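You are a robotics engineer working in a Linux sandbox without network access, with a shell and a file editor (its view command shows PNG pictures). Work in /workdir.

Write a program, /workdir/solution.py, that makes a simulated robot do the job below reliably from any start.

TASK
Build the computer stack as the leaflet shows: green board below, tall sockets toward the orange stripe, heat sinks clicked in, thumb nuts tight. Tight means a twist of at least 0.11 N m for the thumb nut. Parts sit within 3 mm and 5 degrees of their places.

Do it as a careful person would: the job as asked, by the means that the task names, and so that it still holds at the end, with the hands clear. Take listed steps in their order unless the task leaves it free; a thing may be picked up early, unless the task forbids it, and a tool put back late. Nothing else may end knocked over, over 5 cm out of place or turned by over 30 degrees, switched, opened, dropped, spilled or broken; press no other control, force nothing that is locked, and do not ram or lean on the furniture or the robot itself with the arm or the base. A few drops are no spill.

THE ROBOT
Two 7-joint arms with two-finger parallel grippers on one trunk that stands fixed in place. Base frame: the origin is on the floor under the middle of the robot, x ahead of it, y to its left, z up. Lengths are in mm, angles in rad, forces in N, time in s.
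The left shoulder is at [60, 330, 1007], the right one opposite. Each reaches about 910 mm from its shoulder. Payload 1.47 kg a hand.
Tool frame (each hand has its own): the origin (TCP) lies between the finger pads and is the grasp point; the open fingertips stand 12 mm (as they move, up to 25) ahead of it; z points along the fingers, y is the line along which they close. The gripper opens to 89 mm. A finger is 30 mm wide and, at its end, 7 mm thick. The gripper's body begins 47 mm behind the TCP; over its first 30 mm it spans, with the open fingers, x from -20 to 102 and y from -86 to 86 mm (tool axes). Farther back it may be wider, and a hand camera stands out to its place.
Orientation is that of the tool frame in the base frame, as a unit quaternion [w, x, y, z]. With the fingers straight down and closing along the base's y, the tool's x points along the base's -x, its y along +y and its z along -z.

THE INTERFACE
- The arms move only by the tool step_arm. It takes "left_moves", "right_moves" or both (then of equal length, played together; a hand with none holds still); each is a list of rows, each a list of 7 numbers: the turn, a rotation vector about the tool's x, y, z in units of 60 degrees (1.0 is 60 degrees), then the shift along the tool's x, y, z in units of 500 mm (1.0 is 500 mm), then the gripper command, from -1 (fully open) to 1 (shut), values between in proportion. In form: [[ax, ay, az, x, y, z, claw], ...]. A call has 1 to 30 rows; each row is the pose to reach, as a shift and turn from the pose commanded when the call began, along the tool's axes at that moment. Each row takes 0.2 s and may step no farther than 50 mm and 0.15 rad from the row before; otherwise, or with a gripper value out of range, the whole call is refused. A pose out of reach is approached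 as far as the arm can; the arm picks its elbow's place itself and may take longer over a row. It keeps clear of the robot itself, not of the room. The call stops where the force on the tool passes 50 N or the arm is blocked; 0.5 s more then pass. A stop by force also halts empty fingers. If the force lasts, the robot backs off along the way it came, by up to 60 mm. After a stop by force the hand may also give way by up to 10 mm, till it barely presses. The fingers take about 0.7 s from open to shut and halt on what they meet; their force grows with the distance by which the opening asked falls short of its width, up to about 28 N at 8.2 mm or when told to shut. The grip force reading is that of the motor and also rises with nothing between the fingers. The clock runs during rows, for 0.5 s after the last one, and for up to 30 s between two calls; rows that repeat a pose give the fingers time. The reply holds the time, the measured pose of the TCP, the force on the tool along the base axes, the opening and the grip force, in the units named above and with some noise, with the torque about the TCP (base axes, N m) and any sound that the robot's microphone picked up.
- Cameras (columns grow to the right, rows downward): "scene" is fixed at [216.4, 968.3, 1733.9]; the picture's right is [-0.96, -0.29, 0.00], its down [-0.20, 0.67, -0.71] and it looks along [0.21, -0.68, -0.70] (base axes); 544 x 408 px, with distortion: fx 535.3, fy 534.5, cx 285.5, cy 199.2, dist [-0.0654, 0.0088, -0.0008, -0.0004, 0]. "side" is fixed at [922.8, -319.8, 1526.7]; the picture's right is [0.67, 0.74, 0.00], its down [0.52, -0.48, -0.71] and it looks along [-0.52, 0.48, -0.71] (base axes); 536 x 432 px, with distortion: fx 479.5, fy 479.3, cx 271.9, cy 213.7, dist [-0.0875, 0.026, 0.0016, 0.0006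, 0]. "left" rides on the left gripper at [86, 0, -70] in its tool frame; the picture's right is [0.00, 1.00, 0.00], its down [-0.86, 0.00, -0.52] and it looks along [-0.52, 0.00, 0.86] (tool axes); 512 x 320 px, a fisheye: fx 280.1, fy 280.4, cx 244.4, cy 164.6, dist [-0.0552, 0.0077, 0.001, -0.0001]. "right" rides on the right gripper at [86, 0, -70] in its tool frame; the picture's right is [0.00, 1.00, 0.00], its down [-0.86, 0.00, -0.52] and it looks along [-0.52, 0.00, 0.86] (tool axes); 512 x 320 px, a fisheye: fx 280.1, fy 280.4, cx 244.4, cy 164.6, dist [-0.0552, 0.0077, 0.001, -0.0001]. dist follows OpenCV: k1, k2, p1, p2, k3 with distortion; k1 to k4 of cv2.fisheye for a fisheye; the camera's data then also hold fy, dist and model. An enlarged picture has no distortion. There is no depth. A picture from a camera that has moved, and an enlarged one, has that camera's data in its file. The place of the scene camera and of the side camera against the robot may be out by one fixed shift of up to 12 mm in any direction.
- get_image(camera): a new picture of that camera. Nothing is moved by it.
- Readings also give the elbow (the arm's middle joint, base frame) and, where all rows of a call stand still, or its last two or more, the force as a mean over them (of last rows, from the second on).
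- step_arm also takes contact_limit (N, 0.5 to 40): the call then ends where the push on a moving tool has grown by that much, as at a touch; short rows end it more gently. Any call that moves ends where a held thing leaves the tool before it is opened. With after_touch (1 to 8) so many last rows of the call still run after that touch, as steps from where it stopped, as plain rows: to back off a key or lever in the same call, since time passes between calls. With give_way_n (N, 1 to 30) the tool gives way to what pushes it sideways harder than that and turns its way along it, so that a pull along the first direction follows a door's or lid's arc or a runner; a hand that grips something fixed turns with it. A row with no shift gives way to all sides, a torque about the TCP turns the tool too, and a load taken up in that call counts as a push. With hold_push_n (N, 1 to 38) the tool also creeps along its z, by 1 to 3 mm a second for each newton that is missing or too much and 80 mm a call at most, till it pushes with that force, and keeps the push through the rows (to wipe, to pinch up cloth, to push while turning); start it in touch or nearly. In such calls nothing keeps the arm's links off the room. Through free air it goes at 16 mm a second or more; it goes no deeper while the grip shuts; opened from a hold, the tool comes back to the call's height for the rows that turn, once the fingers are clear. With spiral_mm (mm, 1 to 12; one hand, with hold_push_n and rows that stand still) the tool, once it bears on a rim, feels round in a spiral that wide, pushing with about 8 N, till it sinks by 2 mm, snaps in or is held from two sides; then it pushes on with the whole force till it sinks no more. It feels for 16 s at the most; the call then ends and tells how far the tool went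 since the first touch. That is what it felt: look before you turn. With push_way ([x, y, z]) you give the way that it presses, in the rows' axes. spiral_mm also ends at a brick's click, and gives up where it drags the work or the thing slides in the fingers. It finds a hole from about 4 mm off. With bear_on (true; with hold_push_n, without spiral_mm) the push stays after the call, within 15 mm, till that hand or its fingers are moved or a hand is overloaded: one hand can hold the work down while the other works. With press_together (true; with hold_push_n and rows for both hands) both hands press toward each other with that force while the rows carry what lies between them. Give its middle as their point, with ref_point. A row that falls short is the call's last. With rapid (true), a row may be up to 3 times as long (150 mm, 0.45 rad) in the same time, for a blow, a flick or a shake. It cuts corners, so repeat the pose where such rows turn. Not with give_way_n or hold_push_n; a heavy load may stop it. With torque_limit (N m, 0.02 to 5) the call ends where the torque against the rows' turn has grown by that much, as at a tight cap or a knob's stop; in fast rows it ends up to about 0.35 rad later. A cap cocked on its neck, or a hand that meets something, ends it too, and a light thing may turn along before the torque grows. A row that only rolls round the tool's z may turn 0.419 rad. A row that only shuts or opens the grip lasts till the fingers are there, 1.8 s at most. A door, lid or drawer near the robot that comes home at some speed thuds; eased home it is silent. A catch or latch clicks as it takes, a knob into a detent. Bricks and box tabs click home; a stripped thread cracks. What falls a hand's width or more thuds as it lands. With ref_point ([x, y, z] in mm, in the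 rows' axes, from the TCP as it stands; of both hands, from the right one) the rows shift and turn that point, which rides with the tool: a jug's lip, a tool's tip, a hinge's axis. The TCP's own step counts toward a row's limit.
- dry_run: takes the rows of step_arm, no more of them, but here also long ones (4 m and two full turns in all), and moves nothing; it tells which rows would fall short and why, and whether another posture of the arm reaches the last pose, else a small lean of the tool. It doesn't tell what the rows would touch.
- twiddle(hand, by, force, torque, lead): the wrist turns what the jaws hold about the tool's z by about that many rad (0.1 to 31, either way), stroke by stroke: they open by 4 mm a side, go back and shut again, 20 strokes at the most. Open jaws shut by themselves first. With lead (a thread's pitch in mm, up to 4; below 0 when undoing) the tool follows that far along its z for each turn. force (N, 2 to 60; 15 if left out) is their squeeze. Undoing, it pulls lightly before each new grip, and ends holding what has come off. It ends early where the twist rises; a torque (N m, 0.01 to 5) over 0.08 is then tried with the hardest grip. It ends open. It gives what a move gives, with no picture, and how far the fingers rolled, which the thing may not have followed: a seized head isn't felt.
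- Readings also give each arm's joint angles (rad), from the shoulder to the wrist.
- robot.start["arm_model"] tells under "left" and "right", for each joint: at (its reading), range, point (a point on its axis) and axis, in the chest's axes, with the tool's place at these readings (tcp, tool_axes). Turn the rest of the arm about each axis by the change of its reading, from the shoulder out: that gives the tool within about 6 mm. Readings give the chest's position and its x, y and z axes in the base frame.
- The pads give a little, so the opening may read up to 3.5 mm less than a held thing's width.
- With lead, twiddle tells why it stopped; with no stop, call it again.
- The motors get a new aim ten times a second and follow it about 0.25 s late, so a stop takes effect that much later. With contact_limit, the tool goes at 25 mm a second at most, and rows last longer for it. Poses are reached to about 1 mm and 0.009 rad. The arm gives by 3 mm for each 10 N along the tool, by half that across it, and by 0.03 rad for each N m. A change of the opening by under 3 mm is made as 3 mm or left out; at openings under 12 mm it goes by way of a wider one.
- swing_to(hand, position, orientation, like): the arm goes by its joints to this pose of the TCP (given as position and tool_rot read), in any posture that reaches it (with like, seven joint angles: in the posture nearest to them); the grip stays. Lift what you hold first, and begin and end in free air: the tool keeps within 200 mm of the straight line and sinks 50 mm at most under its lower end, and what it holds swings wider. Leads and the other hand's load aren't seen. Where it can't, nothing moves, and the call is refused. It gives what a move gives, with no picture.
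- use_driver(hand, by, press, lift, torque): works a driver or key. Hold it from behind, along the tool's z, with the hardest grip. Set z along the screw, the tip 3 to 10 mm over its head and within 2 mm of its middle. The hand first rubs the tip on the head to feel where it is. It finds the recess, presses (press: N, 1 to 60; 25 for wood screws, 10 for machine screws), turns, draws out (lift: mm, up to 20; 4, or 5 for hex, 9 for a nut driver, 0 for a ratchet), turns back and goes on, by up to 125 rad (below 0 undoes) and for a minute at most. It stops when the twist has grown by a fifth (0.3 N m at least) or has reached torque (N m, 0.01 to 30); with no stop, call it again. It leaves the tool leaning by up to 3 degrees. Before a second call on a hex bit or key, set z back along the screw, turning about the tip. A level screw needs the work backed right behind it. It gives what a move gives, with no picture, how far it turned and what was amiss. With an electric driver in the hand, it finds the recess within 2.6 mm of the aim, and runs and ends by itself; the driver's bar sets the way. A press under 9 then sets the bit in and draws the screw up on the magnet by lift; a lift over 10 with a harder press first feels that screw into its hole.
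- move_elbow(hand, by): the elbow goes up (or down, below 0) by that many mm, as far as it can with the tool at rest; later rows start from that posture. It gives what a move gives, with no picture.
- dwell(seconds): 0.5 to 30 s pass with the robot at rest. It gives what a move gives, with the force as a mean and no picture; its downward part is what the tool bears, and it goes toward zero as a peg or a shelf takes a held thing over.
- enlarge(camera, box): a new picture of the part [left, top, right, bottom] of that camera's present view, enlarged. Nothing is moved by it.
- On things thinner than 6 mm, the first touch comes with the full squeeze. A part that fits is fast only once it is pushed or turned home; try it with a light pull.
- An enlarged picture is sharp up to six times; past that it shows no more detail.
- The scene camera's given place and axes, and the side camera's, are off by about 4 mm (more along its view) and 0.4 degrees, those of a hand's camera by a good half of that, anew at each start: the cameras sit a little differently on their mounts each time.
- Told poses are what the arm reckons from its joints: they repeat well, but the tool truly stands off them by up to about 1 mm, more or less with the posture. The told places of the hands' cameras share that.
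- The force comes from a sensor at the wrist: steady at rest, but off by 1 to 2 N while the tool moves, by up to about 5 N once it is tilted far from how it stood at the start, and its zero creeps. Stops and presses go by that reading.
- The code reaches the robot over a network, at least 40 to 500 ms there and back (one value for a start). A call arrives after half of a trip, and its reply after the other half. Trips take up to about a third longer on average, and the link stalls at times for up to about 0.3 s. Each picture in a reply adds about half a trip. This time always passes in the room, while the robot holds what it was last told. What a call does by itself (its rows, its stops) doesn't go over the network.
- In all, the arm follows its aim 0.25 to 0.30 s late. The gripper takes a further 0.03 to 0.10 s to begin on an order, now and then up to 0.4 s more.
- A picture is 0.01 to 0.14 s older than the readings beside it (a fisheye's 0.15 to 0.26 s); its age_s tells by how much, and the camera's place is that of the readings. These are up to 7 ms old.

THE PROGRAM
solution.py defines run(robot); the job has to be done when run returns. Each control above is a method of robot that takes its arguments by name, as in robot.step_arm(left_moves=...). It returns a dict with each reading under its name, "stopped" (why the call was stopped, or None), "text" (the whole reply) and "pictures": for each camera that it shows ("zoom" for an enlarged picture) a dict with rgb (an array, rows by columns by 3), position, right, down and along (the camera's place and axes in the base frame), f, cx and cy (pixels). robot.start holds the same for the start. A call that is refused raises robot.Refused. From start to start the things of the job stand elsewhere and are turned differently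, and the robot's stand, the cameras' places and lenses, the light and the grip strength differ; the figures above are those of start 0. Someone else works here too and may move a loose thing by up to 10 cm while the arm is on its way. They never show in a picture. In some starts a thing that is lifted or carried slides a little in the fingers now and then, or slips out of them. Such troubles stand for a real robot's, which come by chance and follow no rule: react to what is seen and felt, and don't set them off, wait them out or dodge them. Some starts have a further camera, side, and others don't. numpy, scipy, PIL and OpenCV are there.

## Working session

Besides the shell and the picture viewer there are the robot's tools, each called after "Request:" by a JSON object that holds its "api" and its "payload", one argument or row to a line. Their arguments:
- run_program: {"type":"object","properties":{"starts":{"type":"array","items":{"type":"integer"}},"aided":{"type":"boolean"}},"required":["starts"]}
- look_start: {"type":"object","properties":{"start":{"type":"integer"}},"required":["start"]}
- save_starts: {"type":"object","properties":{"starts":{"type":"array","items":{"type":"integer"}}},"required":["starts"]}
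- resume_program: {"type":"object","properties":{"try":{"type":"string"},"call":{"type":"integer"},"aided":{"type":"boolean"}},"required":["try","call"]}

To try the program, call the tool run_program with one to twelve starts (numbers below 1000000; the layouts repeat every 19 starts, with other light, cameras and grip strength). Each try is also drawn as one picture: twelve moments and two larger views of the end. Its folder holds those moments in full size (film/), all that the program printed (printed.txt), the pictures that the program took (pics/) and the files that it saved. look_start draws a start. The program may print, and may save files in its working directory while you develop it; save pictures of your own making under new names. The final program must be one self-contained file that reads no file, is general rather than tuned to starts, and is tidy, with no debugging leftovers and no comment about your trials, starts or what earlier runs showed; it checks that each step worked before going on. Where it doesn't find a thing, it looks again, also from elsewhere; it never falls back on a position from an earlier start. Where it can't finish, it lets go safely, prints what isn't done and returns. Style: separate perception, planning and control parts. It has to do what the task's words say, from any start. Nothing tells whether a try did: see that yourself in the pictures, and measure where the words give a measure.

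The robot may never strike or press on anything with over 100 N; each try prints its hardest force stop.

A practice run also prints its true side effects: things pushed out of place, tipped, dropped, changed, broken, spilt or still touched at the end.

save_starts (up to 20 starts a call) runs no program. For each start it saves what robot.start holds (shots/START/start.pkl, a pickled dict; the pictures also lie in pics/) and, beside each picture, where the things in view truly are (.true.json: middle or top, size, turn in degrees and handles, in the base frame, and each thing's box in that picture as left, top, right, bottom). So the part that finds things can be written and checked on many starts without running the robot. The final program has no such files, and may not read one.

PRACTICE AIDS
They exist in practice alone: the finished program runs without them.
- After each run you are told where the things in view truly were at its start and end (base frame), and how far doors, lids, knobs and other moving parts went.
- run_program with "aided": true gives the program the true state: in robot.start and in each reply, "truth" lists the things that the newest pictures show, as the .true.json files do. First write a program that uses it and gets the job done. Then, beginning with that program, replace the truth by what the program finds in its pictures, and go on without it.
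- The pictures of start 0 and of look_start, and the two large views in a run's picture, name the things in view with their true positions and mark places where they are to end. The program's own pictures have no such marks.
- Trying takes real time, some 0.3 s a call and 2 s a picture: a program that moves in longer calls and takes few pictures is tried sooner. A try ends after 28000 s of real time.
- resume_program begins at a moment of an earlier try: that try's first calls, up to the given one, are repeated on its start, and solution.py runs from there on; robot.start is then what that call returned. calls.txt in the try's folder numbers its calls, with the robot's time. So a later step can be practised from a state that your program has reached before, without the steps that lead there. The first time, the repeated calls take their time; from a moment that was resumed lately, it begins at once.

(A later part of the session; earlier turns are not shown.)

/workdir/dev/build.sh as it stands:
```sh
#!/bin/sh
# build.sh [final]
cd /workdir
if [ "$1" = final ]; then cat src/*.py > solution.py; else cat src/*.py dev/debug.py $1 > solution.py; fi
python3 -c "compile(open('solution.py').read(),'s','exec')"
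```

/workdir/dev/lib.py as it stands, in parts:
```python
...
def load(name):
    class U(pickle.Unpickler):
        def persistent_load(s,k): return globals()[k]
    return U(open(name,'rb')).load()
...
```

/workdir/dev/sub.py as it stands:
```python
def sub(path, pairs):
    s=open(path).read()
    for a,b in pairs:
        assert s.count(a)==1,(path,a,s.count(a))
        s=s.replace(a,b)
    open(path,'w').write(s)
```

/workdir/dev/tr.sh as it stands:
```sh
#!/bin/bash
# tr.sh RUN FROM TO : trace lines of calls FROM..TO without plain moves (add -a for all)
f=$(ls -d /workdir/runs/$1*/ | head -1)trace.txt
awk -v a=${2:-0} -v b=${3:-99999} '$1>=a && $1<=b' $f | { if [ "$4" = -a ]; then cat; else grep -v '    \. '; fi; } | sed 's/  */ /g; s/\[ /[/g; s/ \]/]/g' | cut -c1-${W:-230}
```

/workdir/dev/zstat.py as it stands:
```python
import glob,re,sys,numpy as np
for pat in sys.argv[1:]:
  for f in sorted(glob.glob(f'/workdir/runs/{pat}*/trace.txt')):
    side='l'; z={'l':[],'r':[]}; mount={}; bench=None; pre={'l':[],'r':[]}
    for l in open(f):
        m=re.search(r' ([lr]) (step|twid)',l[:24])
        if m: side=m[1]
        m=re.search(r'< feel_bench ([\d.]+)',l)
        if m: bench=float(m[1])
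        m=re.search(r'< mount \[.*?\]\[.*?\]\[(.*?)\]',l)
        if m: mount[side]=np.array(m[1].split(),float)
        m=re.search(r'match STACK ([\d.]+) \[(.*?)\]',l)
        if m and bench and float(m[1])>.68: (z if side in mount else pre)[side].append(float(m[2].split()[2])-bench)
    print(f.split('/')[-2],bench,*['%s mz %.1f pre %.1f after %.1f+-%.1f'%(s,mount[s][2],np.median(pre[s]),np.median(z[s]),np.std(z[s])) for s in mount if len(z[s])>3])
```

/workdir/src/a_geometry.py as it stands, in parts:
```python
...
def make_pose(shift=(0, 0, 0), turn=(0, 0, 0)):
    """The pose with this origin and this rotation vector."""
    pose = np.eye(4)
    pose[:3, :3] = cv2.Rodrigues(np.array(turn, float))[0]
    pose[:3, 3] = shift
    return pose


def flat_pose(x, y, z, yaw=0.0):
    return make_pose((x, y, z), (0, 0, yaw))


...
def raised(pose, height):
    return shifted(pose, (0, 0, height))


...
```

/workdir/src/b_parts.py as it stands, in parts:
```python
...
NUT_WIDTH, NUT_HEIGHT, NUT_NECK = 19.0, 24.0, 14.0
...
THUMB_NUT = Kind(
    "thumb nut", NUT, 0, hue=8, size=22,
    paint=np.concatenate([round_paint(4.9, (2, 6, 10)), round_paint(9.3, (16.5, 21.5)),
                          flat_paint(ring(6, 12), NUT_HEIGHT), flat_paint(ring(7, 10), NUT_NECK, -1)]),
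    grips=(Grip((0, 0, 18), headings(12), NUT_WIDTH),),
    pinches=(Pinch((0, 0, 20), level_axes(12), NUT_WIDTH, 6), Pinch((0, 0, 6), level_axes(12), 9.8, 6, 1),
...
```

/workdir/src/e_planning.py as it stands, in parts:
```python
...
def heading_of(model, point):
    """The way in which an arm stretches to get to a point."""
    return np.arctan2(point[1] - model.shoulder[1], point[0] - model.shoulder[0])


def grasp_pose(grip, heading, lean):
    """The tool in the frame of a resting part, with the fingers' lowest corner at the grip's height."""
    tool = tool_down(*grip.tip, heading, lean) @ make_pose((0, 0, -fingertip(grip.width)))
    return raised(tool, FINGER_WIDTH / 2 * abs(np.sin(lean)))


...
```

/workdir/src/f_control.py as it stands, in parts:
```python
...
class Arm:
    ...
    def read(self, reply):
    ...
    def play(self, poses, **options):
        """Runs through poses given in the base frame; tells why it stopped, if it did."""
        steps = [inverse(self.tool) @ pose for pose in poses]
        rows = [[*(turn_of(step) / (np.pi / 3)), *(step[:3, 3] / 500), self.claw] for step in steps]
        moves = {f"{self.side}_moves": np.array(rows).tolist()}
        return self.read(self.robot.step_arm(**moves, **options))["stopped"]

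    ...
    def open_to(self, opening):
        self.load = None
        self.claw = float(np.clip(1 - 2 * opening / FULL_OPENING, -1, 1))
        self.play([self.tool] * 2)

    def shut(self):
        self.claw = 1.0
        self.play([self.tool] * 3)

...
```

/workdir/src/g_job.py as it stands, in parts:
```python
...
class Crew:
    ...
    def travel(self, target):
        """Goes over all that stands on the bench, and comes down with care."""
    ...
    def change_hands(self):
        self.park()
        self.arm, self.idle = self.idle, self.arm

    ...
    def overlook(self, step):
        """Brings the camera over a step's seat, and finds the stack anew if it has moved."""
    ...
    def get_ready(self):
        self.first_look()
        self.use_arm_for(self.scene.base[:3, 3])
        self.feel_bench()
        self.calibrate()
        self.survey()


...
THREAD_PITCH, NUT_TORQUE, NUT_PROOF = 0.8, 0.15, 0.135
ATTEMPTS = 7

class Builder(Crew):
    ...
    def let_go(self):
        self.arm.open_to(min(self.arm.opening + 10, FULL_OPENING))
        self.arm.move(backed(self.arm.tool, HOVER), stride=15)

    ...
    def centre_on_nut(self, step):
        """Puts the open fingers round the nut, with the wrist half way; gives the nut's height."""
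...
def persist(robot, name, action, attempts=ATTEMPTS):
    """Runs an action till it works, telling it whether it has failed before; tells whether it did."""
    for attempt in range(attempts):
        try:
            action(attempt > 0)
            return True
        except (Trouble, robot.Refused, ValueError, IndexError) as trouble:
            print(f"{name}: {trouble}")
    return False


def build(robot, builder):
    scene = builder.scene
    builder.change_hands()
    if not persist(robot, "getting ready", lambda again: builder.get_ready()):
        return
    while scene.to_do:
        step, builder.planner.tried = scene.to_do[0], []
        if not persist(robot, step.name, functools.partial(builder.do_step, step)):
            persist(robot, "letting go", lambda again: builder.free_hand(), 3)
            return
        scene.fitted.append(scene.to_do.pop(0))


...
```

```bash
cd /workdir; sed -i 's/^ATTEMPTS = 7/ATTEMPTS = 10/' src/g_job.py; cat > dev/recheck.py <<'E'

# dev: feels all nuts again when the job is done
_build=build
def build(robot,B):
    _build(robot,B); sc=B.scene; out=[]
    if sc.to_do: return
    for step in [s for s in sc.fitted if s.kind is THUMB_NUT]:
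        sc.fitted.remove(step); sc.to_do=[step]
        try:
            B.overlook(step); arm=B.arm; arm.open_to(NUT_WIDTH+10)
            seat=sc.seat(step); o=heading_of(arm.model,seat[:3,3])
            B.travel(raised(flat_pose(*seat[:3,3])@grasp_pose(THUMB_NUT.grips[0],o,0.),45))
            B.centre_on_nut(step); rest=arm.twist; arm.shut(); seq=[]
            for _ in range(12):
                arm.play([arm.tool@make_pose(turn=(0,0,0.07))]); seq.append(round(arm.twist-rest,2))
                if seq[-1]>=0.13: break
            out.append(seq); B.let_go()
        except Trouble as e: out.append(str(e))
        sc.fitted.append(step); sc.to_do=[]
    print('recheck',out,'crack' in B.heard)
E
dev/build.sh dev/recheck.py; cp -r src snap/src_035
```

```text
(no output)
```

Request:
{"api": "run_program", "payload": {
  "starts": [83,84,86,87,92,95,96,99]
}}

```text
start 83: the program ran to its end; ended at 1583 s after 622 calls; force stops 0; side effects: none; picture: runs/035_start83/film.png
truly, at the start (base frame, mm): stack base middle [433.0, 99.0, 772.0], turned -40.0 degrees; green circuit board middle [347.0, 244.0, 765.0], turned -83.0 degrees; purple circuit board middle [446.0, 256.0, 765.0], turned -83.0 degrees; brass sleeve middle [302.0, -39.0, 763.0], turned -80.0 degrees; brass sleeve middle [345.0, -31.0, 763.0], turned -80.0 degrees; brass sleeve middle [388.0, -24.0, 763.0], turned -80.0 degrees; brass sleeve middle [431.0, -16.0, 763.0], turned -80.0 degrees; heat sink middle [514.0, -62.0, 748.0], turned -16.0 degrees; heat sink middle [541.0, 255.0, 748.0], turned 51.0 degrees; thumb nut middle [310.0, -85.0, 760.0], turned 100.0 degrees; thumb nut middle [353.0, -77.0, 760.0], turned 100.0 degrees; thumb nut middle [396.0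, -69.0, 760.0], turned 100.0 degrees; thumb nut middle [440.0, -61.0, 760.0], turned 100.0 degrees; board rest middle [397.0, 251.0, 748.0], turned -83.0 degrees; peg holder middle [371.0, -50.0, 748.0], turned -80.0 degrees; stack leaflet middle [753.0, 104.0, 873.0], turned -77.0 degrees
truly, at the end (base frame, mm): stack base middle [433.0, 97.0, 772.0], turned -42.0 degrees; green circuit board middle [434.0, 97.0, 770.0], turned -42.0 degrees; purple circuit board middle [434.0, 97.0, 801.0], turned -42.0 degrees; brass sleeve middle [420.0, 141.0, 778.0], turned -66.0 degrees; brass sleeve middle [478.0, 89.0, 779.0], turned -62.0 degrees; brass sleeve middle [388.0, 105.0, 779.0], turned -62.0 degrees; brass sleeve middle [446.0, 53.0, 779.0], turned -62.0 degrees; heat sink middle [434.0, 97.0, 805.0], turned -42.0 degrees; heat sink middle [434.0, 97.0, 773.0], turned 48.0 degrees; thumb nut middle [446.0, 54.0, 807.0], turned 141.0 degrees; thumb nut middle [388.0, 105.0, 807.0], turned 87.0 degrees; thumb nut middle [420.0, 141.0, 807.0], turned 48.0 degrees; thumb nut middle [478.0, 89.0, 807.0], turned 137.0 degrees; folded orange t-shirt middle [345.0, 445.0, 771.0], turned -89.0 degrees; folded orange t-shirt middle [355.0, 449.0, 750.0], turned -91.0 degrees; board rest middle [397.0, 251.0, 748.0], turned -83.0 degrees
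upper heat sink: the heat sink is not where it was
recheck [[0.19], [0.07, 0.05, 0.12, 0.14], [0.22], [0.14]] False
elbow 1188.0 0.822

start 84: the program ran to its end; ended at 1417 s after 602 calls; force stops 0; side effects: none; picture: runs/035_start84/film.png
truly, at the start (base frame, mm): stack base middle [335.0, 100.0, 772.0], turned 111.0 degrees; green circuit board middle [308.0, 254.0, 765.0], turned -96.0 degrees; purple circuit board middle [407.0, 243.0, 765.0], turned -96.0 degrees; brass sleeve middle [298.0, -55.0, 763.0], turned -83.0 degrees; brass sleeve middle [341.0, -50.0, 763.0], turned -83.0 degrees; brass sleeve middle [385.0, -44.0, 763.0], turned -83.0 degrees; brass sleeve middle [429.0, -39.0, 763.0], turned -83.0 degrees; heat sink middle [531.0, 155.0, 748.0], turned -33.0 degrees; heat sink middle [513.0, -17.0, 748.0], turned -72.0 degrees; thumb nut middle [303.0, -100.0, 760.0], turned 97.0 degrees; thumb nut middle [347.0, -95.0, 760.0], turned 97.0 degrees; thumb nut middle [390.0, -90.0, 760.0], turned 97.0 degrees; thumb nut middle [434.0, -85.0, 760.0], turned 97.0 degrees; board rest middle [358.0, 249.0, 748.0], turned -96.0 degrees; peg holder middle [366.0, -70.0, 748.0], turned -83.0 degrees; stack leaflet middle [728.0, 149.0, 873.0], turned -94.0 degrees
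truly, at the end (base frame, mm): stack base middle [333.0, 101.0, 772.0], turned 111.0 degrees; green circuit board middle [333.0, 101.0, 770.0], turned 111.0 degrees; purple circuit board middle [333.0, 101.0, 801.0], turned 111.0 degrees; brass sleeve middle [297.0, 129.0, 779.0], turned -62.0 degrees; brass sleeve middle [325.0, 56.0, 779.0], turned -61.0 degrees; brass sleeve middle [369.0, 73.0, 779.0], turned -62.0 degrees; brass sleeve middle [342.0, 146.0, 779.0], turned -62.0 degrees; heat sink middle [333.0, 100.0, 773.0], turned -69.0 degrees; heat sink middle [333.0, 100.0, 805.0], turned -69.0 degrees; thumb nut middle [325.0, 56.0, 807.0], turned 96.0 degrees; thumb nut middle [342.0, 146.0, 807.0], turned 102.0 degrees; thumb nut middle [370.0, 73.0, 807.0], turned 54.0 degrees; thumb nut middle [297.0, 129.0, 807.0], turned 100.0 degrees; folded orange t-shirt middle [345.0, 445.0, 771.0], turned -89.0 degrees; folded orange t-shirt middle [355.0, 449.0, 750.0], turned -91.0 degrees; board rest middle [358.0, 249.0, 748.0], turned -96.0 degrees
recheck [[0.05, 0.01, 0.08, 0.09, 0.11, 0.1, 0.14], [0.06, 0.1, 0.11, 0.2], [0.14], [0.22]] False
elbow 1210.0 1.089

start 86: the program ran to its end; ended at 1509 s after 605 calls; force stops 0; side effects: none; picture: runs/035_start86/film.png
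truly, at the start (base frame, mm): stack base middle [535.0, 43.0, 772.0], turned -128.0 degrees; green circuit board middle [586.0, 186.0, 765.0], turned -126.0 degrees; purple circuit board middle [667.0, 127.0, 765.0], turned -126.0 degrees; brass sleeve middle [392.0, 33.0, 763.0], turned -132.0 degrees; brass sleeve middle [424.0, 3.0, 763.0], turned -132.0 degrees; brass sleeve middle [456.0, -27.0, 763.0], turned -132.0 degrees; brass sleeve middle [489.0, -56.0, 763.0], turned -132.0 degrees; heat sink middle [516.0, -133.0, 748.0], turned 42.0 degrees; heat sink middle [569.0, -81.0, 748.0], turned -160.0 degrees; thumb nut middle [360.0, -1.0, 760.0], turned 48.0 degrees; thumb nut middle [393.0, -31.0, 760.0], turned 48.0 degrees; thumb nut middle [425.0, -61.0, 760.0], turned 48.0 degrees; thumb nut middle [458.0, -90.0, 760.0], turned 48.0 degrees; board rest middle [627.0, 157.0, 748.0], turned -126.0 degrees; peg holder middle [425.0, -29.0, 748.0], turned -132.0 degrees; folded orange t-shirt middle [771.0, 283.0, 771.0], turned -134.0 degrees
truly, at the end (base frame, mm): stack base middle [534.0, 44.0, 772.0], turned -128.0 degrees; green circuit board middle [534.0, 42.0, 770.0], turned -128.0 degrees; purple circuit board middle [534.0, 43.0, 801.0], turned -128.0 degrees; brass sleeve middle [529.0, -2.0, 779.0], turned -150.0 degrees; brass sleeve middle [491.0, 28.0, 779.0], turned -151.0 degrees; brass sleeve middle [577.0, 60.0, 779.0], turned -106.0 degrees; brass sleeve middle [540.0, 89.0, 778.0], turned -106.0 degrees; heat sink middle [534.0, 43.0, 805.0], turned 52.0 degrees; heat sink middle [535.0, 43.0, 773.0], turned -128.0 degrees; thumb nut middle [539.0, 89.0, 807.0], turned -77.0 degrees; thumb nut middle [577.0, 59.0, 807.0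], turned 68.0 degrees; thumb nut middle [529.0, -2.0, 807.0], turned 52.0 degrees; thumb nut middle [491.0, 28.0, 807.0], turned 55.0 degrees
recheck [[0.11, 0.03, 0.02, 0.08, 0.16], [0.1, 0.13], [0.02, 0.08, 0.09, 0.13], [0.07, 0.04, 0.08, 0.09, 0.16]] False
elbow 1157.0 0.62

start 87: the program ran to its end; ended at 1552 s after 675 calls; force stops 0; side effects: none; picture: runs/035_start87/film.png
truly, at the start (base frame, mm): stack base middle [387.0, 100.0, 772.0], turned 88.0 degrees; green circuit board middle [296.0, 252.0, 765.0], turned -92.0 degrees; purple circuit board middle [396.0, 249.0, 765.0], turned -92.0 degrees; brass sleeve middle [348.0, -57.0, 763.0], turned -87.0 degrees; brass sleeve middle [392.0, -55.0, 763.0], turned -87.0 degrees; brass sleeve middle [436.0, -52.0, 763.0], turned -87.0 degrees; brass sleeve middle [480.0, -50.0, 763.0], turned -87.0 degrees; heat sink middle [497.0, 89.0, 748.0], turned 177.0 degrees; heat sink middle [553.0, -9.0, 748.0], turned 74.0 degrees; thumb nut middle [351.0, -103.0, 760.0], turned 93.0 degrees; thumb nut middle [395.0, -101.0, 760.0], turned 93.0 degrees; thumb nut middle [439.0, -98.0, 760.0], turned 93.0 degrees; thumb nut middle [483.0, -95.0, 760.0], turned 93.0 degrees; stack leaflet middle [746.0, 114.0, 873.0], turned -89.0 degrees; peg holder middle [415.0, -76.0, 748.0], turned -87.0 degrees; board rest middle [346.0, 251.0, 748.0], turned -92.0 degrees
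truly, at the end (base frame, mm): stack base middle [387.0, 102.0, 772.0], turned 89.0 degrees; green circuit board middle [387.0, 102.0, 770.0], turned 89.0 degrees; purple circuit board middle [387.0, 102.0, 801.0], turned 88.0 degrees; brass sleeve middle [364.0, 142.0, 778.0], turned -56.0 degrees; brass sleeve middle [412.0, 140.0, 779.0], turned -55.0 degrees; brass sleeve middle [410.0, 63.0, 779.0], turned -93.0 degrees; brass sleeve middle [362.0, 64.0, 779.0], turned -88.0 degrees; heat sink middle [387.0, 101.0, 773.0], turned 179.0 degrees; heat sink middle [387.0, 101.0, 805.0], turned 88.0 degrees; thumb nut middle [410.0, 63.0, 807.0], turned 59.0 degrees; thumb nut middle [412.0, 141.0, 807.0], turned 117.0 degrees; thumb nut middle [362.0, 64.0, 807.0], turned 62.0 degrees; thumb nut middle [364.0, 142.0, 807.0], turned -145.0 degrees; folded orange t-shirt middle [395.0, 445.0, 771.0], turned -89.0 degrees; folded orange t-shirt middle [405.0, 450.0, 750.0], turned -91.0 degrees; board rest middle [346.0, 251.0, 748.0], turned -92.0 degrees
thumb nut 2: stopped in row 4 (left hand): the held thing left the tool; the commanded pose is now the measured one
recheck [[0.08, 0.12, 0.22], [0.06, 0.13], [0.16], [0.18]] False
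elbow 1195.8 1.663

start 92: the program ran to its end; ended at 1596 s after 694 calls; force stops 0; side effects: none; picture: runs/035_start92/film.png
truly, at the start (base frame, mm): stack base middle [343.0, 111.0, 772.0], turned -90.0 degrees; green circuit board middle [313.0, 234.0, 765.0], turned -88.0 degrees; purple circuit board middle [413.0, 238.0, 765.0], turned -88.0 degrees; brass sleeve middle [372.0, -26.0, 763.0], turned -75.0 degrees; brass sleeve middle [414.0, -14.0, 763.0], turned -75.0 degrees; brass sleeve middle [457.0, -3.0, 763.0], turned -75.0 degrees; brass sleeve middle [500.0, 8.0, 763.0], turned -75.0 degrees; heat sink middle [523.0, 107.0, 748.0], turned -136.0 degrees; heat sink middle [603.0, -1.0, 748.0], turned 69.0 degrees; thumb nut middle [384.0, -70.0, 760.0], turned 105.0 degrees; thumb nut middle [426.0, -59.0, 760.0], turned 105.0 degrees; thumb nut middle [469.0, -48.0, 760.0], turned 105.0 degrees; thumb nut middle [511.0, -37.0, 760.0], turned 105.0 degrees; peg holder middle [442.0, -31.0, 748.0], turned -75.0 degrees; board rest middle [363.0, 236.0, 748.0], turned -88.0 degrees; folded orange t-shirt middle [345.0, 445.0, 771.0], turned -89.0 degrees
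truly, at the end (base frame, mm): stack base middle [345.0, 110.0, 772.0], turned -89.0 degrees; green circuit board middle [346.0, 108.0, 770.0], turned -89.0 degrees; purple circuit board middle [345.0, 109.0, 801.0], turned -89.0 degrees; brass sleeve middle [321.0, 70.0, 779.0], turned -84.0 degrees; brass sleeve middle [320.0, 148.0, 778.0], turned -75.0 degrees; brass sleeve middle [369.0, 71.0, 779.0], turned -75.0 degrees; brass sleeve middle [368.0, 149.0, 779.0], turned -74.0 degrees; heat sink middle [346.0, 109.0, 773.0], turned -179.0 degrees; heat sink middle [345.0, 109.0, 805.0], turned -179.0 degrees; thumb nut middle [368.0, 149.0, 807.0], turned 108.0 degrees; thumb nut middle [321.0, 70.0, 807.0], turned 89.0 degrees; thumb nut middle [320.0, 148.0, 807.0], turned -4.0 degrees; thumb nut middle [369.0, 71.0, 807.0], turned 98.0 degrees; folded orange t-shirt middle [345.0, 445.0, 771.0], turned -89.0 degrees; folded orange t-shirt middle [355.0, 449.0, 750.0], turned -91.0 degrees; board rest middle [363.0, 236.0, 748.0], turned -88.0 degrees
upper heat sink: stopped in row 9 (left hand): the held thing left the tool; the commanded pose is now the measured one
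recheck [[0.21], [0.08, 0.04, 0.07, 0.18], [0.12, 0.12, 0.12, 0.05, 0.01, 0.12, 0.11, 0.23], [0.17]] False
elbow 1174.0 0.953

start 95: the program ran to its end; ended at 1491 s after 610 calls; force stops 0; side effects: none; picture: runs/035_start95/film.png
truly, at the start (base frame, mm): stack base middle [432.0, 106.0, 772.0], turned 138.0 degrees; green circuit board middle [387.0, 251.0, 765.0], turned -92.0 degrees; purple circuit board middle [487.0, 248.0, 765.0], turned -92.0 degrees; brass sleeve middle [304.0, -46.0, 763.0], turned -80.0 degrees; brass sleeve middle [347.0, -38.0, 763.0], turned -80.0 degrees; brass sleeve middle [390.0, -31.0, 763.0], turned -80.0 degrees; brass sleeve middle [434.0, -23.0, 763.0], turned -80.0 degrees; heat sink middle [512.0, -11.0, 748.0], turned 131.0 degrees; heat sink middle [638.0, 115.0, 748.0], turned -76.0 degrees; thumb nut middle [311.0, -91.0, 760.0], turned 100.0 degrees; thumb nut middle [355.0, -84.0, 760.0], turned 100.0 degrees; thumb nut middle [398.0, -76.0, 760.0], turned 100.0 degrees; thumb nut middle [442.0, -69.0, 760.0], turned 100.0 degrees; board rest middle [437.0, 250.0, 748.0], turned -92.0 degrees; peg holder middle [373.0, -57.0, 748.0], turned -80.0 degrees; folded orange t-shirt middle [395.0, 445.0, 771.0], turned -89.0 degrees
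truly, at the end (base frame, mm): stack base middle [432.0, 107.0, 772.0], turned 139.0 degrees; green circuit board middle [432.0, 107.0, 770.0], turned 139.0 degrees; purple circuit board middle [431.0, 106.0, 801.0], turned 139.0 degrees; brass sleeve middle [387.0, 114.0, 779.0], turned -62.0 degrees; brass sleeve middle [446.0, 63.0, 779.0], turned -62.0 degrees; brass sleeve middle [477.0, 99.0, 779.0], turned -61.0 degrees; brass sleeve middle [419.0, 150.0, 779.0], turned -62.0 degrees; heat sink middle [433.0, 106.0, 773.0], turned 139.0 degrees; heat sink middle [432.0, 106.0, 805.0], turned -131.0 degrees; thumb nut middle [418.0, 150.0, 807.0], turned 109.0 degrees; thumb nut middle [445.0, 63.0, 807.0], turned 56.0 degrees; thumb nut middle [477.0, 99.0, 807.0], turned 89.0 degrees; thumb nut middle [387.0, 114.0, 807.0], turned -58.0 degrees; folded orange t-shirt middle [395.0, 445.0, 771.0], turned -89.0 degrees; folded orange t-shirt middle [405.0, 450.0, 750.0], turned -91.0 degrees; board rest middle [437.0, 250.0, 748.0], turned -92.0 degrees
upper heat sink: the fingers did not close on the heat sink
recheck [[0.02, 0.11, 0.14], [0.13], [0.09, 0.03, 0.09, 0.16], [0.14]] False
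elbow 1184.0 0.857

start 96: the program ran to its end; ended at 1733 s after 664 calls; force stops 0; side effects: none; picture: runs/035_start96/film.png
truly, at the start (base frame, mm): stack base middle [538.0, 2.0, 772.0], turned -122.0 degrees; green circuit board middle [388.0, 172.0, 765.0], turned -89.0 degrees; purple circuit board middle [488.0, 174.0, 765.0], turned -89.0 degrees; brass sleeve middle [442.0, -144.0, 763.0], turned -93.0 degrees; brass sleeve middle [486.0, -147.0, 763.0], turned -93.0 degrees; brass sleeve middle [530.0, -149.0, 763.0], turned -93.0 degrees; brass sleeve middle [574.0, -152.0, 763.0], turned -93.0 degrees; heat sink middle [403.0, 19.0, 748.0], turned 163.0 degrees; heat sink middle [632.0, -146.0, 748.0], turned -18.0 degrees; thumb nut middle [439.0, -190.0, 760.0], turned 87.0 degrees; thumb nut middle [483.0, -193.0, 760.0], turned 87.0 degrees; thumb nut middle [527.0, -195.0, 760.0], turned 87.0 degrees; thumb nut middle [571.0, -198.0, 760.0], turned 87.0 degrees; peg holder middle [507.0, -171.0, 748.0], turned -93.0 degrees; board rest middle [438.0, 174.0, 748.0], turned -89.0 degrees; stack leaflet middle [766.0, 17.0, 873.0], turned -89.0 degrees
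truly, at the end (base frame, mm): stack base middle [540.0, 1.0, 772.0], turned -123.0 degrees; green circuit board middle [540.0, 1.0, 770.0], turned -123.0 degrees; purple circuit board middle [540.0, 1.0, 801.0], turned -123.0 degrees; brass sleeve middle [538.0, -45.0, 779.0], turned -55.0 degrees; brass sleeve middle [582.0, 21.0, 779.0], turned -66.0 degrees; brass sleeve middle [542.0, 47.0, 779.0], turned -57.0 degrees; brass sleeve middle [499.0, -18.0, 779.0], turned -87.0 degrees; heat sink middle [541.0, 1.0, 773.0], turned 147.0 degrees; heat sink middle [540.0, 2.0, 805.0], turned -33.0 degrees; thumb nut middle [539.0, -45.0, 807.0], turned 79.0 degrees; thumb nut middle [498.0, -19.0, 807.0], turned 101.0 degrees; thumb nut middle [541.0, 47.0, 807.0], turned 47.0 degrees; thumb nut middle [581.0, 21.0, 807.0], turned 89.0 degrees; folded orange t-shirt middle [445.0, 345.0, 771.0], turned -89.0 degrees; folded orange t-shirt middle [455.0, 350.0, 750.0], turned -91.0 degrees; orange t-shirt middle [427.0, 636.0, 766.0], its own corners (two of the hem, then the upper outer ends) [[410.0, 644.0, 741.0], [444.0, 586.0, 741.0], [466.0, 549.0, 745.0], [361.0, 709.0, 741.0]], the middle of its top edge [428.0, 521.0, 741.0], 24% lying open
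lower heat sink: the heat sink is not where it was
recheck [[0.17], [0.08, 0.15], [0.15], [0.01, 0.08, 0.16]] False
elbow 1143.0 0.991

start 99: the program ran to its end; ended at 1850 s after 891 calls; force stops 0; side effects: none; picture: runs/035_start99/film.png
truly, at the start (base frame, mm): stack base middle [601.0, -10.0, 772.0], turned 128.0 degrees; green circuit board middle [646.0, 163.0, 765.0], turned -141.0 degrees; purple circuit board middle [709.0, 85.0, 765.0], turned -141.0 degrees; brass sleeve middle [387.0, 2.0, 763.0], turned -135.0 degrees; brass sleeve middle [418.0, -29.0, 763.0], turned -135.0 degrees; brass sleeve middle [449.0, -60.0, 763.0], turned -135.0 degrees; brass sleeve middle [481.0, -91.0, 763.0], turned -135.0 degrees; heat sink middle [756.0, 28.0, 748.0], turned 51.0 degrees; heat sink middle [653.0, -108.0, 748.0], turned 164.0 degrees; thumb nut middle [355.0, -30.0, 760.0], turned 45.0 degrees; thumb nut middle [386.0, -62.0, 760.0], turned 45.0 degrees; thumb nut middle [417.0, -93.0, 760.0], turned 45.0 degrees; thumb nut middle [448.0, -124.0, 760.0], turned 45.0 degrees; peg holder middle [418.0, -61.0, 748.0], turned -135.0 degrees; board rest middle [678.0, 124.0, 748.0], turned -141.0 degrees; folded orange t-shirt middle [771.0, 283.0, 771.0], turned -134.0 degrees
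truly, at the end (base frame, mm): stack base middle [601.0, -11.0, 772.0], turned 127.0 degrees; green circuit board middle [602.0, -11.0, 770.0], turned 127.0 degrees; purple circuit board middle [601.0, -12.0, 801.0], turned 127.0 degrees; brass sleeve middle [597.0, 34.0, 779.0], turned 1.0 degrees; brass sleeve middle [643.0, -29.0, 779.0], turned -152.0 degrees; brass sleeve middle [605.0, -57.0, 778.0], turned -155.0 degrees; brass sleeve middle [559.0, 6.0, 779.0], turned -125.0 degrees; heat sink middle [601.0, -12.0, 805.0], turned 37.0 degrees; heat sink middle [602.0, -11.0, 773.0], turned 127.0 degrees; thumb nut middle [597.0, 34.0, 807.0], turned 57.0 degrees; thumb nut middle [559.0, 5.0, 807.0], turned 74.0 degrees; thumb nut middle [605.0, -57.0, 807.0], turned -35.0 degrees; thumb nut middle [644.0, -28.0, 807.0], turned -16.0 degrees
sleeve 2: stopped in row 4 (right hand): the held thing left the tool; the commanded pose is now the measured one
sleeve 4: stopped in row 4 (left hand): the held thing left the tool; the commanded pose is now the measured one
recheck [[0.11, 0.14], [0.16], [0.13], [0.12, 0.12, 0.09, 0.05, 0.09, 0.19]] False
elbow 1078.9 1.326
```

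```bash
cd /workdir; python3 dev/zstat.py 035 2>/dev/null; N=$(grep "did not close" runs/035_start95/trace.txt | head -1 | awk '{print $1}'); dev/tr.sh 035_start95 $((N-6)) $((N+40)) -a | grep -v "fit_pose\|STACK\|NUT\|HOLDER\|REST\|> " | awk '!/match/ || $5>0.6' | sed 's/ q [-0-9. \/]* e[0-9]*//' | cut -c1-150 | grep -v "\. l step.*w 8[89]" | head -30; python3 - <<'E'
import json,glob
f=sorted(glob.glob('/workdir/shots/0/pics/*.true.json'))[0]
print([t for t in json.load(open(f))['things'] if 'nut' in t['name']][:1])
E
```

```text
035_start83 740.8 l mz 1.5 pre 0.2 after -0.1+-0.2
035_start84 740.4 l mz -4.0 pre -0.1 after -0.0+-0.3
035_start86 740.8 l mz -2.8 pre -1.0 after -0.3+-0.2
035_start87 740.7 l mz -4.4 pre -0.6 after 0.8+-0.3
035_start92 740.4 l mz -6.2 pre -0.5 after -0.4+-0.3
035_start95 740.8 l mz 0.9 pre 0.4 after 0.2+-0.3
035_start96 740.7 l mz 0.4 pre 0.3 after 0.2+-0.2 r mz -2.6 pre 0.1 after 0.0+-0.3
035_start99 740.5 l mz 0.1 pre 0.6 after 0.9+-0.4 r mz 1.0 pre 0.3 after 0.1+-0.2
 271 417.9 . l step 7 [636.8 116. 869.7] F [0.2 -0.1 0.2] Tz 0.01 w 38.0 
 272 420.7 l step 6 {'contact_limit': 8} [637.3 116.1 817.8] F [0.1 -0.1 0.3] Tz 0.01 w 38.0 
 273 421.8 . l step 2 [637.2 115. 818.] F [0.2 0.1 0.2] Tz 0.01 w 38.0 
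 274 421.8 match SINK 0.97 [637.36 114.83 740.83][0.44 -0.2 13.69] d [0.2 -0.78 0.] 0.1s
 275 423.4 . l step 2 [637.1 114.9 818.2] F [0.1 0.3 0.4] Tz 0.02 w 38.0 
 276 425.9 l step 5 {'contact_limit': 5} [637.5 114.4 773.6] F [0.1 0.2 0.2] Tz 0.01 w 38.0 
 277 427.7 . l step 3 [637.2 114.4 774.1] F [0.2 -0.1 0.3] Tz 0.02 w 0.0 
 277 427.7 !! take the fingers did not close on the heat sink
 277 427.7 !! bring the fingers did not close on the heat sink
 278 429.0 . l step 2 [637.2 114.4 774.1] F [0.1 0.2 0.2] Tz 0.02 w 10.0 
 279 430.8 . l step 5 [637.2 114.9 818.9] F [0. 0.3 0.4] Tz 0.02 w 10.0 
 280 431.9 . l step 2 [637.2 114.1 849.2] F [-0.1 0.4 0.3] Tz 0.01 w 10.0 
 288 439.2 < seen_height inf
 300 449.2 match SINK 0.93 [588.89 191.46 740.82][0.05 0.01 12.36] d [-3.94 3.3 -0.] 0.1s
 307 465.7 < survey board [436. 250. 741.]; peg ho [372. -58. 741.]; thumb [441. -69. 749.]; thumb [398. -77. 749.]; thumb [354. -84. 749.]; thumb [31
 308 468.1 . l step 2 [479.5 -120. 1061.] F [-0.2 0.4 0.] Tz 0.02 w 38.0 
 309 471.8 . l step 14 [588.4 192.1 870.7] F [0. 0.1 0.4] Tz 0.02 w 38.0 
 310 472.9 . l step 2 [589.5 190.8 869.4] F [0.2 0. 0.1] Tz 0.01 w 38.0 
 311 474.4 l move 0 {'by': 150} [589.5 190. 869.1] F [-0.1 0. 0.1] Tz 0.02 w 38.0 
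 312 477.2 l step 6 {'contact_limit': 8} [588.9 192.7 818.1] F [0.1 0.3 0.2] Tz 0.02 w 38.0 
 313 478.4 . l step 2 [588.8 190.8 818.7] F [-0.1 0.1 0.3] Tz 0.02 w 38.0 
 314 478.4 match SINK 0.92 [589.06 190.64 740.65][0.04 0.39 12.35] d [0.17 -0.83 -0.17] 0.1s
 315 481.3 l step 5 {'contact_limit': 5} [588.7 191.6 772.9] F [-0.1 0.4 0.2] Tz 0.02 w 38.0 
 316 482.8 . l step 4 [589. 190.8 773.] F [0. 0.2 0.4] Tz 0.02 w 38.0 
 317 484.5 . l step 3 [589. 190.8 773.1] F [0.1 0.3 0.2] Tz 0.02 w 28.1 
[{'name': 'thumb nut', 'centre': [311.0, -91.0, 760.0], 'size': [19.0, 19.0, 24.0], 'yaw': 100.0, 'tilt': 0, 'foot_top_z': [748.0, 772.0], 'box': [62, -5, 85, 16]}]
```

```bash
cd /workdir; python3 - <<'E'
s=open('dev/recheck.py').read()
s=s.replace("B.centre_on_nut(step); rest=arm.twist; arm.shut(); seq=[]","B.centre_on_nut(step); y0=_yaw(arm); rest=arm.twist; arm.shut(); seq=[]")
s=s.replace("seq.append(round(arm.twist-rest,2))\n                if seq[-1]>=0.13: break","seq.append((round(100*(arm.twist-rest)),round((_yaw(arm)-y0+180)%360-180)))\n                if seq[-1][0]>=13: break")
s+='''def _yaw(arm):
    t=arm.robot.get_image(camera=arm.side)['truth']; t=t['things'] if isinstance(t,dict) else t
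    n=min((x for x in t if x['name']=='thumb nut'),key=lambda x:np.linalg.norm(np.array(x['centre'][:2])-arm.tool[:2,3]))
    b=[x for x in t if x['name']=='stack base']
    return n['yaw']-(b[0]['yaw'] if b else 0)
'''
open('dev/recheck2.py','w').write(s)
E
dev/build.sh dev/recheck2.py
```

```text
(no output)
```

Request:
{"api": "run_program", "payload": {
  "starts": [84,86],
  "aided": true
}}

```text
start 84: the program ran to its end; ended at 1414 s after 629 calls; force stops 0; side effects: none; picture: runs/036_start84/film.png
truly, at the start (base frame, mm): stack base middle [335.0, 100.0, 772.0], turned 111.0 degrees; green circuit board middle [308.0, 254.0, 765.0], turned -96.0 degrees; purple circuit board middle [407.0, 243.0, 765.0], turned -96.0 degrees; brass sleeve middle [298.0, -55.0, 763.0], turned -83.0 degrees; brass sleeve middle [341.0, -50.0, 763.0], turned -83.0 degrees; brass sleeve middle [385.0, -44.0, 763.0], turned -83.0 degrees; brass sleeve middle [429.0, -39.0, 763.0], turned -83.0 degrees; heat sink middle [531.0, 155.0, 748.0], turned -33.0 degrees; heat sink middle [513.0, -17.0, 748.0], turned -72.0 degrees; thumb nut middle [303.0, -100.0, 760.0], turned 97.0 degrees; thumb nut middle [347.0, -95.0, 760.0], turned 97.0 degrees; thumb nut middle [390.0, -90.0, 760.0], turned 97.0 degrees; thumb nut middle [434.0, -85.0, 760.0], turned 97.0 degrees; board rest middle [358.0, 249.0, 748.0], turned -96.0 degrees; peg holder middle [366.0, -70.0, 748.0], turned -83.0 degrees; stack leaflet middle [728.0, 149.0, 873.0], turned -94.0 degrees
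truly, at the end (base frame, mm): stack base middle [334.0, 100.0, 772.0], turned 112.0 degrees; green circuit board middle [334.0, 100.0, 770.0], turned 112.0 degrees; purple circuit board middle [334.0, 100.0, 801.0], turned 112.0 degrees; brass sleeve middle [298.0, 128.0, 779.0], turned -61.0 degrees; brass sleeve middle [326.0, 55.0, 779.0], turned -61.0 degrees; brass sleeve middle [371.0, 72.0, 779.0], turned -61.0 degrees; brass sleeve middle [341.0, 145.0, 779.0], turned -61.0 degrees; heat sink middle [335.0, 100.0, 773.0], turned -68.0 degrees; heat sink middle [334.0, 99.0, 805.0], turned -68.0 degrees; thumb nut middle [326.0, 55.0, 807.0], turned 99.0 degrees; thumb nut middle [342.0, 146.0, 807.0], turned 110.0 degrees; thumb nut middle [371.0, 73.0, 807.0], turned 55.0 degrees; thumb nut middle [297.0, 128.0, 807.0], turned 112.0 degrees; folded orange t-shirt middle [345.0, 445.0, 771.0], turned -89.0 degrees; folded orange t-shirt middle [355.0, 449.0, 750.0], turned -91.0 degrees; board rest middle [358.0, 249.0, 748.0], turned -96.0 degrees
recheck [[(6, 0), (-1, 0), (13, 0)], [(5, 0), (5, 0), (14, -1)], [(9, -1), (11, -1), (6, -1), (5, -1), (12, -1), (13, -1)], [(11, 0), (9, 0), (7, 0), (4, 0), (3, 0), (12, -1), (15, -2)]] False
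elbow 1212.9 1.087

start 86: the program ran to its end; ended at 1528 s after 625 calls; force stops 0; side effects: none; picture: runs/036_start86/film.png
truly, at the start (base frame, mm): stack base middle [535.0, 43.0, 772.0], turned -128.0 degrees; green circuit board middle [586.0, 186.0, 765.0], turned -126.0 degrees; purple circuit board middle [667.0, 127.0, 765.0], turned -126.0 degrees; brass sleeve middle [392.0, 33.0, 763.0], turned -132.0 degrees; brass sleeve middle [424.0, 3.0, 763.0], turned -132.0 degrees; brass sleeve middle [456.0, -27.0, 763.0], turned -132.0 degrees; brass sleeve middle [489.0, -56.0, 763.0], turned -132.0 degrees; heat sink middle [516.0, -133.0, 748.0], turned 42.0 degrees; heat sink middle [569.0, -81.0, 748.0], turned -160.0 degrees; thumb nut middle [360.0, -1.0, 760.0], turned 48.0 degrees; thumb nut middle [393.0, -31.0, 760.0], turned 48.0 degrees; thumb nut middle [425.0, -61.0, 760.0], turned 48.0 degrees; thumb nut middle [458.0, -90.0, 760.0], turned 48.0 degrees; board rest middle [627.0, 157.0, 748.0], turned -126.0 degrees; peg holder middle [425.0, -29.0, 748.0], turned -132.0 degrees; folded orange t-shirt middle [771.0, 283.0, 771.0], turned -134.0 degrees
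truly, at the end (base frame, mm): stack base middle [535.0, 44.0, 772.0], turned -128.0 degrees; green circuit board middle [535.0, 42.0, 770.0], turned -128.0 degrees; purple circuit board middle [534.0, 43.0, 801.0], turned -128.0 degrees; brass sleeve middle [492.0, 28.0, 779.0], turned -151.0 degrees; brass sleeve middle [529.0, -2.0, 779.0], turned -153.0 degrees; brass sleeve middle [578.0, 59.0, 779.0], turned -108.0 degrees; brass sleeve middle [540.0, 89.0, 778.0], turned -108.0 degrees; heat sink middle [535.0, 43.0, 805.0], turned 52.0 degrees; heat sink middle [535.0, 43.0, 773.0], turned -128.0 degrees; thumb nut middle [492.0, 28.0, 807.0], turned 56.0 degrees; thumb nut middle [540.0, 89.0, 807.0], turned -71.0 degrees; thumb nut middle [529.0, -2.0, 807.0], turned 57.0 degrees; thumb nut middle [578.0, 59.0, 807.0], turned 71.0 degrees
recheck [[(6, 0), (1, 0), (11, 0), (19, 0)], [(20, 0)], [(7, 0), (17, -1)], [(6, 0), (4, 0), (7, 0), (13, -1)]] False
elbow 1156.8 0.62
```

```bash
cd /workdir; dev/build.sh final; python3 dev/lint.py; wc solution.py; sed -n 1,32p solution.py; grep -n -i "open(\|pickle\|truth\|debug\|trial\|start [0-9]\|layout\|earlier\|TODO\|print(" solution.py; grep -n "#" solution.py | grep -v "=====" | cut -c1-130
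```

```text
unused def run
undefined set()
2353 lines
  2353  12596 108797 solution.py
"""Builds the computer stack: board, heat sink, sleeves, board, heat sink, thumb nuts.

Lengths are in mm, angles in rad, forces in N. Poses are 4 x 4 matrices.
"""
import contextlib
import functools
import itertools
import re
from dataclasses import dataclass, replace

import cv2
import numpy as np
from scipy.optimize import least_squares
from scipy.spatial import Delaunay
from scipy.spatial.transform import Rotation


# ======================================================================================
# Geometry
# ======================================================================================

def make_pose(shift=(0, 0, 0), turn=(0, 0, 0)):
    """The pose with this origin and this rotation vector."""
    pose = np.eye(4)
    pose[:3, :3] = cv2.Rodrigues(np.array(turn, float))[0]
    pose[:3, 3] = shift
    return pose


def flat_pose(x, y, z, yaw=0.0):
    return make_pose((x, y, z), (0, 0, yaw))

693:        trial = turned(pose, (0, 0, turn))
694:        points, tangents = visible_edges(picture, shape, trial, hiders)
695:        spots = picture.drop(apply(trial, points), level)
696:        ways = picture.drop(apply(trial, points + 0.1 * tangents), level) - spots
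1284:        trial = score(moved, spun)
1285:        better = trial > scores
1286:        middles[better], turns[better], scores[better] = moved[better], spun[better], trial[better]
2331:            print(f"{name}: {trouble}")
2353:        print("Not done:", ", ".join(step.name for step in builder.scene.to_do))
19:# Geometry
120:        self.edges = np.zeros((0, 4, 3))    # point, tangent, normals of the two faces
281:# The parts of the kit. Each has its origin under its middle; +x is the sockets' end of a
282:# board and the stripe's end of the base.
565:# Perception: pictures, and the poses of known shapes in them
568:SURE = 0.88     # a share of matching edges that no wrong pose reaches
780:# Perception: finding things on the bench
904:# Perception: what is known of the scene
907:ON_LEVEL = (3.0, 0.02, 0.002, 0.05)     # slack of a thing that rests at a known height
908:UNSURE = (3.0, 4.0, 0.03, 0.05)         # of one whose height is in question
909:IN_LINE = (0.4, 3.0, 0.02, 0.01)        # of one that its seat guides
910:LOOSE = (3.0, 3.0, 0.12, 0.12)          # of one that lies anyhow
911:SETTLED = (0.5, 0.5, 0.02, 0.02)        # of one that has been measured from all sides
935:        self.refuted = []   # poses of finds that a closer look did not bear out
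1211:# Perception: parts that have fallen and lie anyhow
1353:# Planning
1487:    AS_HELD = 90.0      # the cost of setting a part down no nearer to upright
1491:        self.tried = []     # poses of the tool that have been used for the step in hand
1671:# Heading, shift ahead and aside, height and lean of the hand
1698:# Control: one arm with its gripper and camera
1709:        self.load = None    # the held part as a thing in the tool frame
1854:# Control: getting about and looking round
2058:# Control: taking and fitting the parts
2321:# The job
```

```bash
cd /workdir; python3 - <<'E'
exec(open('dev/sub.py').read())
sub('src/g_job.py',[
('except (Trouble, robot.Refused, ValueError, IndexError) as trouble:','except (Trouble, robot.Refused, ValueError, IndexError, cv2.error) as trouble:'),
('''    builder.change_hands()
    if not persist(robot, "getting ready", lambda again: builder.get_ready()):
        return
''','''    if not (persist(robot, "making room", lambda again: builder.change_hands())
            and persist(robot, "getting ready", lambda again: builder.get_ready())):
        return
''')])
E
dev/build.sh final; python3 dev/lint.py; tail -32 solution.py; cp -r src snap/src_037; cp solution.py snap/final_037.py
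cat > dev/judge.py <<'E'
# judge.py: reads 'truly, at the end' lines from run folders
import sys,glob,re,numpy as np
E
ls runs/036_start84
```

```text
unused def run
undefined set()
2353 lines
# ======================================================================================

def persist(robot, name, action, attempts=ATTEMPTS):
    """Runs an action till it works, telling it whether it has failed before; tells whether it did."""
    for attempt in range(attempts):
        try:
            action(attempt > 0)
            return True
        except (Trouble, robot.Refused, ValueError, IndexError, cv2.error) as trouble:
            print(f"{name}: {trouble}")
    return False


def build(robot, builder):
    scene = builder.scene
    if not (persist(robot, "making room", lambda again: builder.change_hands())
            and persist(robot, "getting ready", lambda again: builder.get_ready())):
        return
    while scene.to_do:
        step, builder.planner.tried = scene.to_do[0], []
        if not persist(robot, step.name, functools.partial(builder.do_step, step)):
            persist(robot, "letting go", lambda again: builder.free_hand(), 3)
            return
        scene.fitted.append(scene.to_do.pop(0))


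def run(robot):
    builder = Builder(robot)
    build(robot, builder)
    persist(robot, "parking", lambda again: builder.park(), 2)
    if builder.scene.to_do:
        print("Not done:", ", ".join(step.name for step in builder.scene.to_do))
calls.txt
film
film.png
pics
printed.txt
solution.py
state_139.pkl
state_167.pkl
state_200.pkl
state_227.pkl
state_257.pkl
state_288.pkl
state_325.pkl
state_373.pkl
state_428.pkl
state_483.pkl
state_67.pkl
state_97.pkl
trace.txt
```

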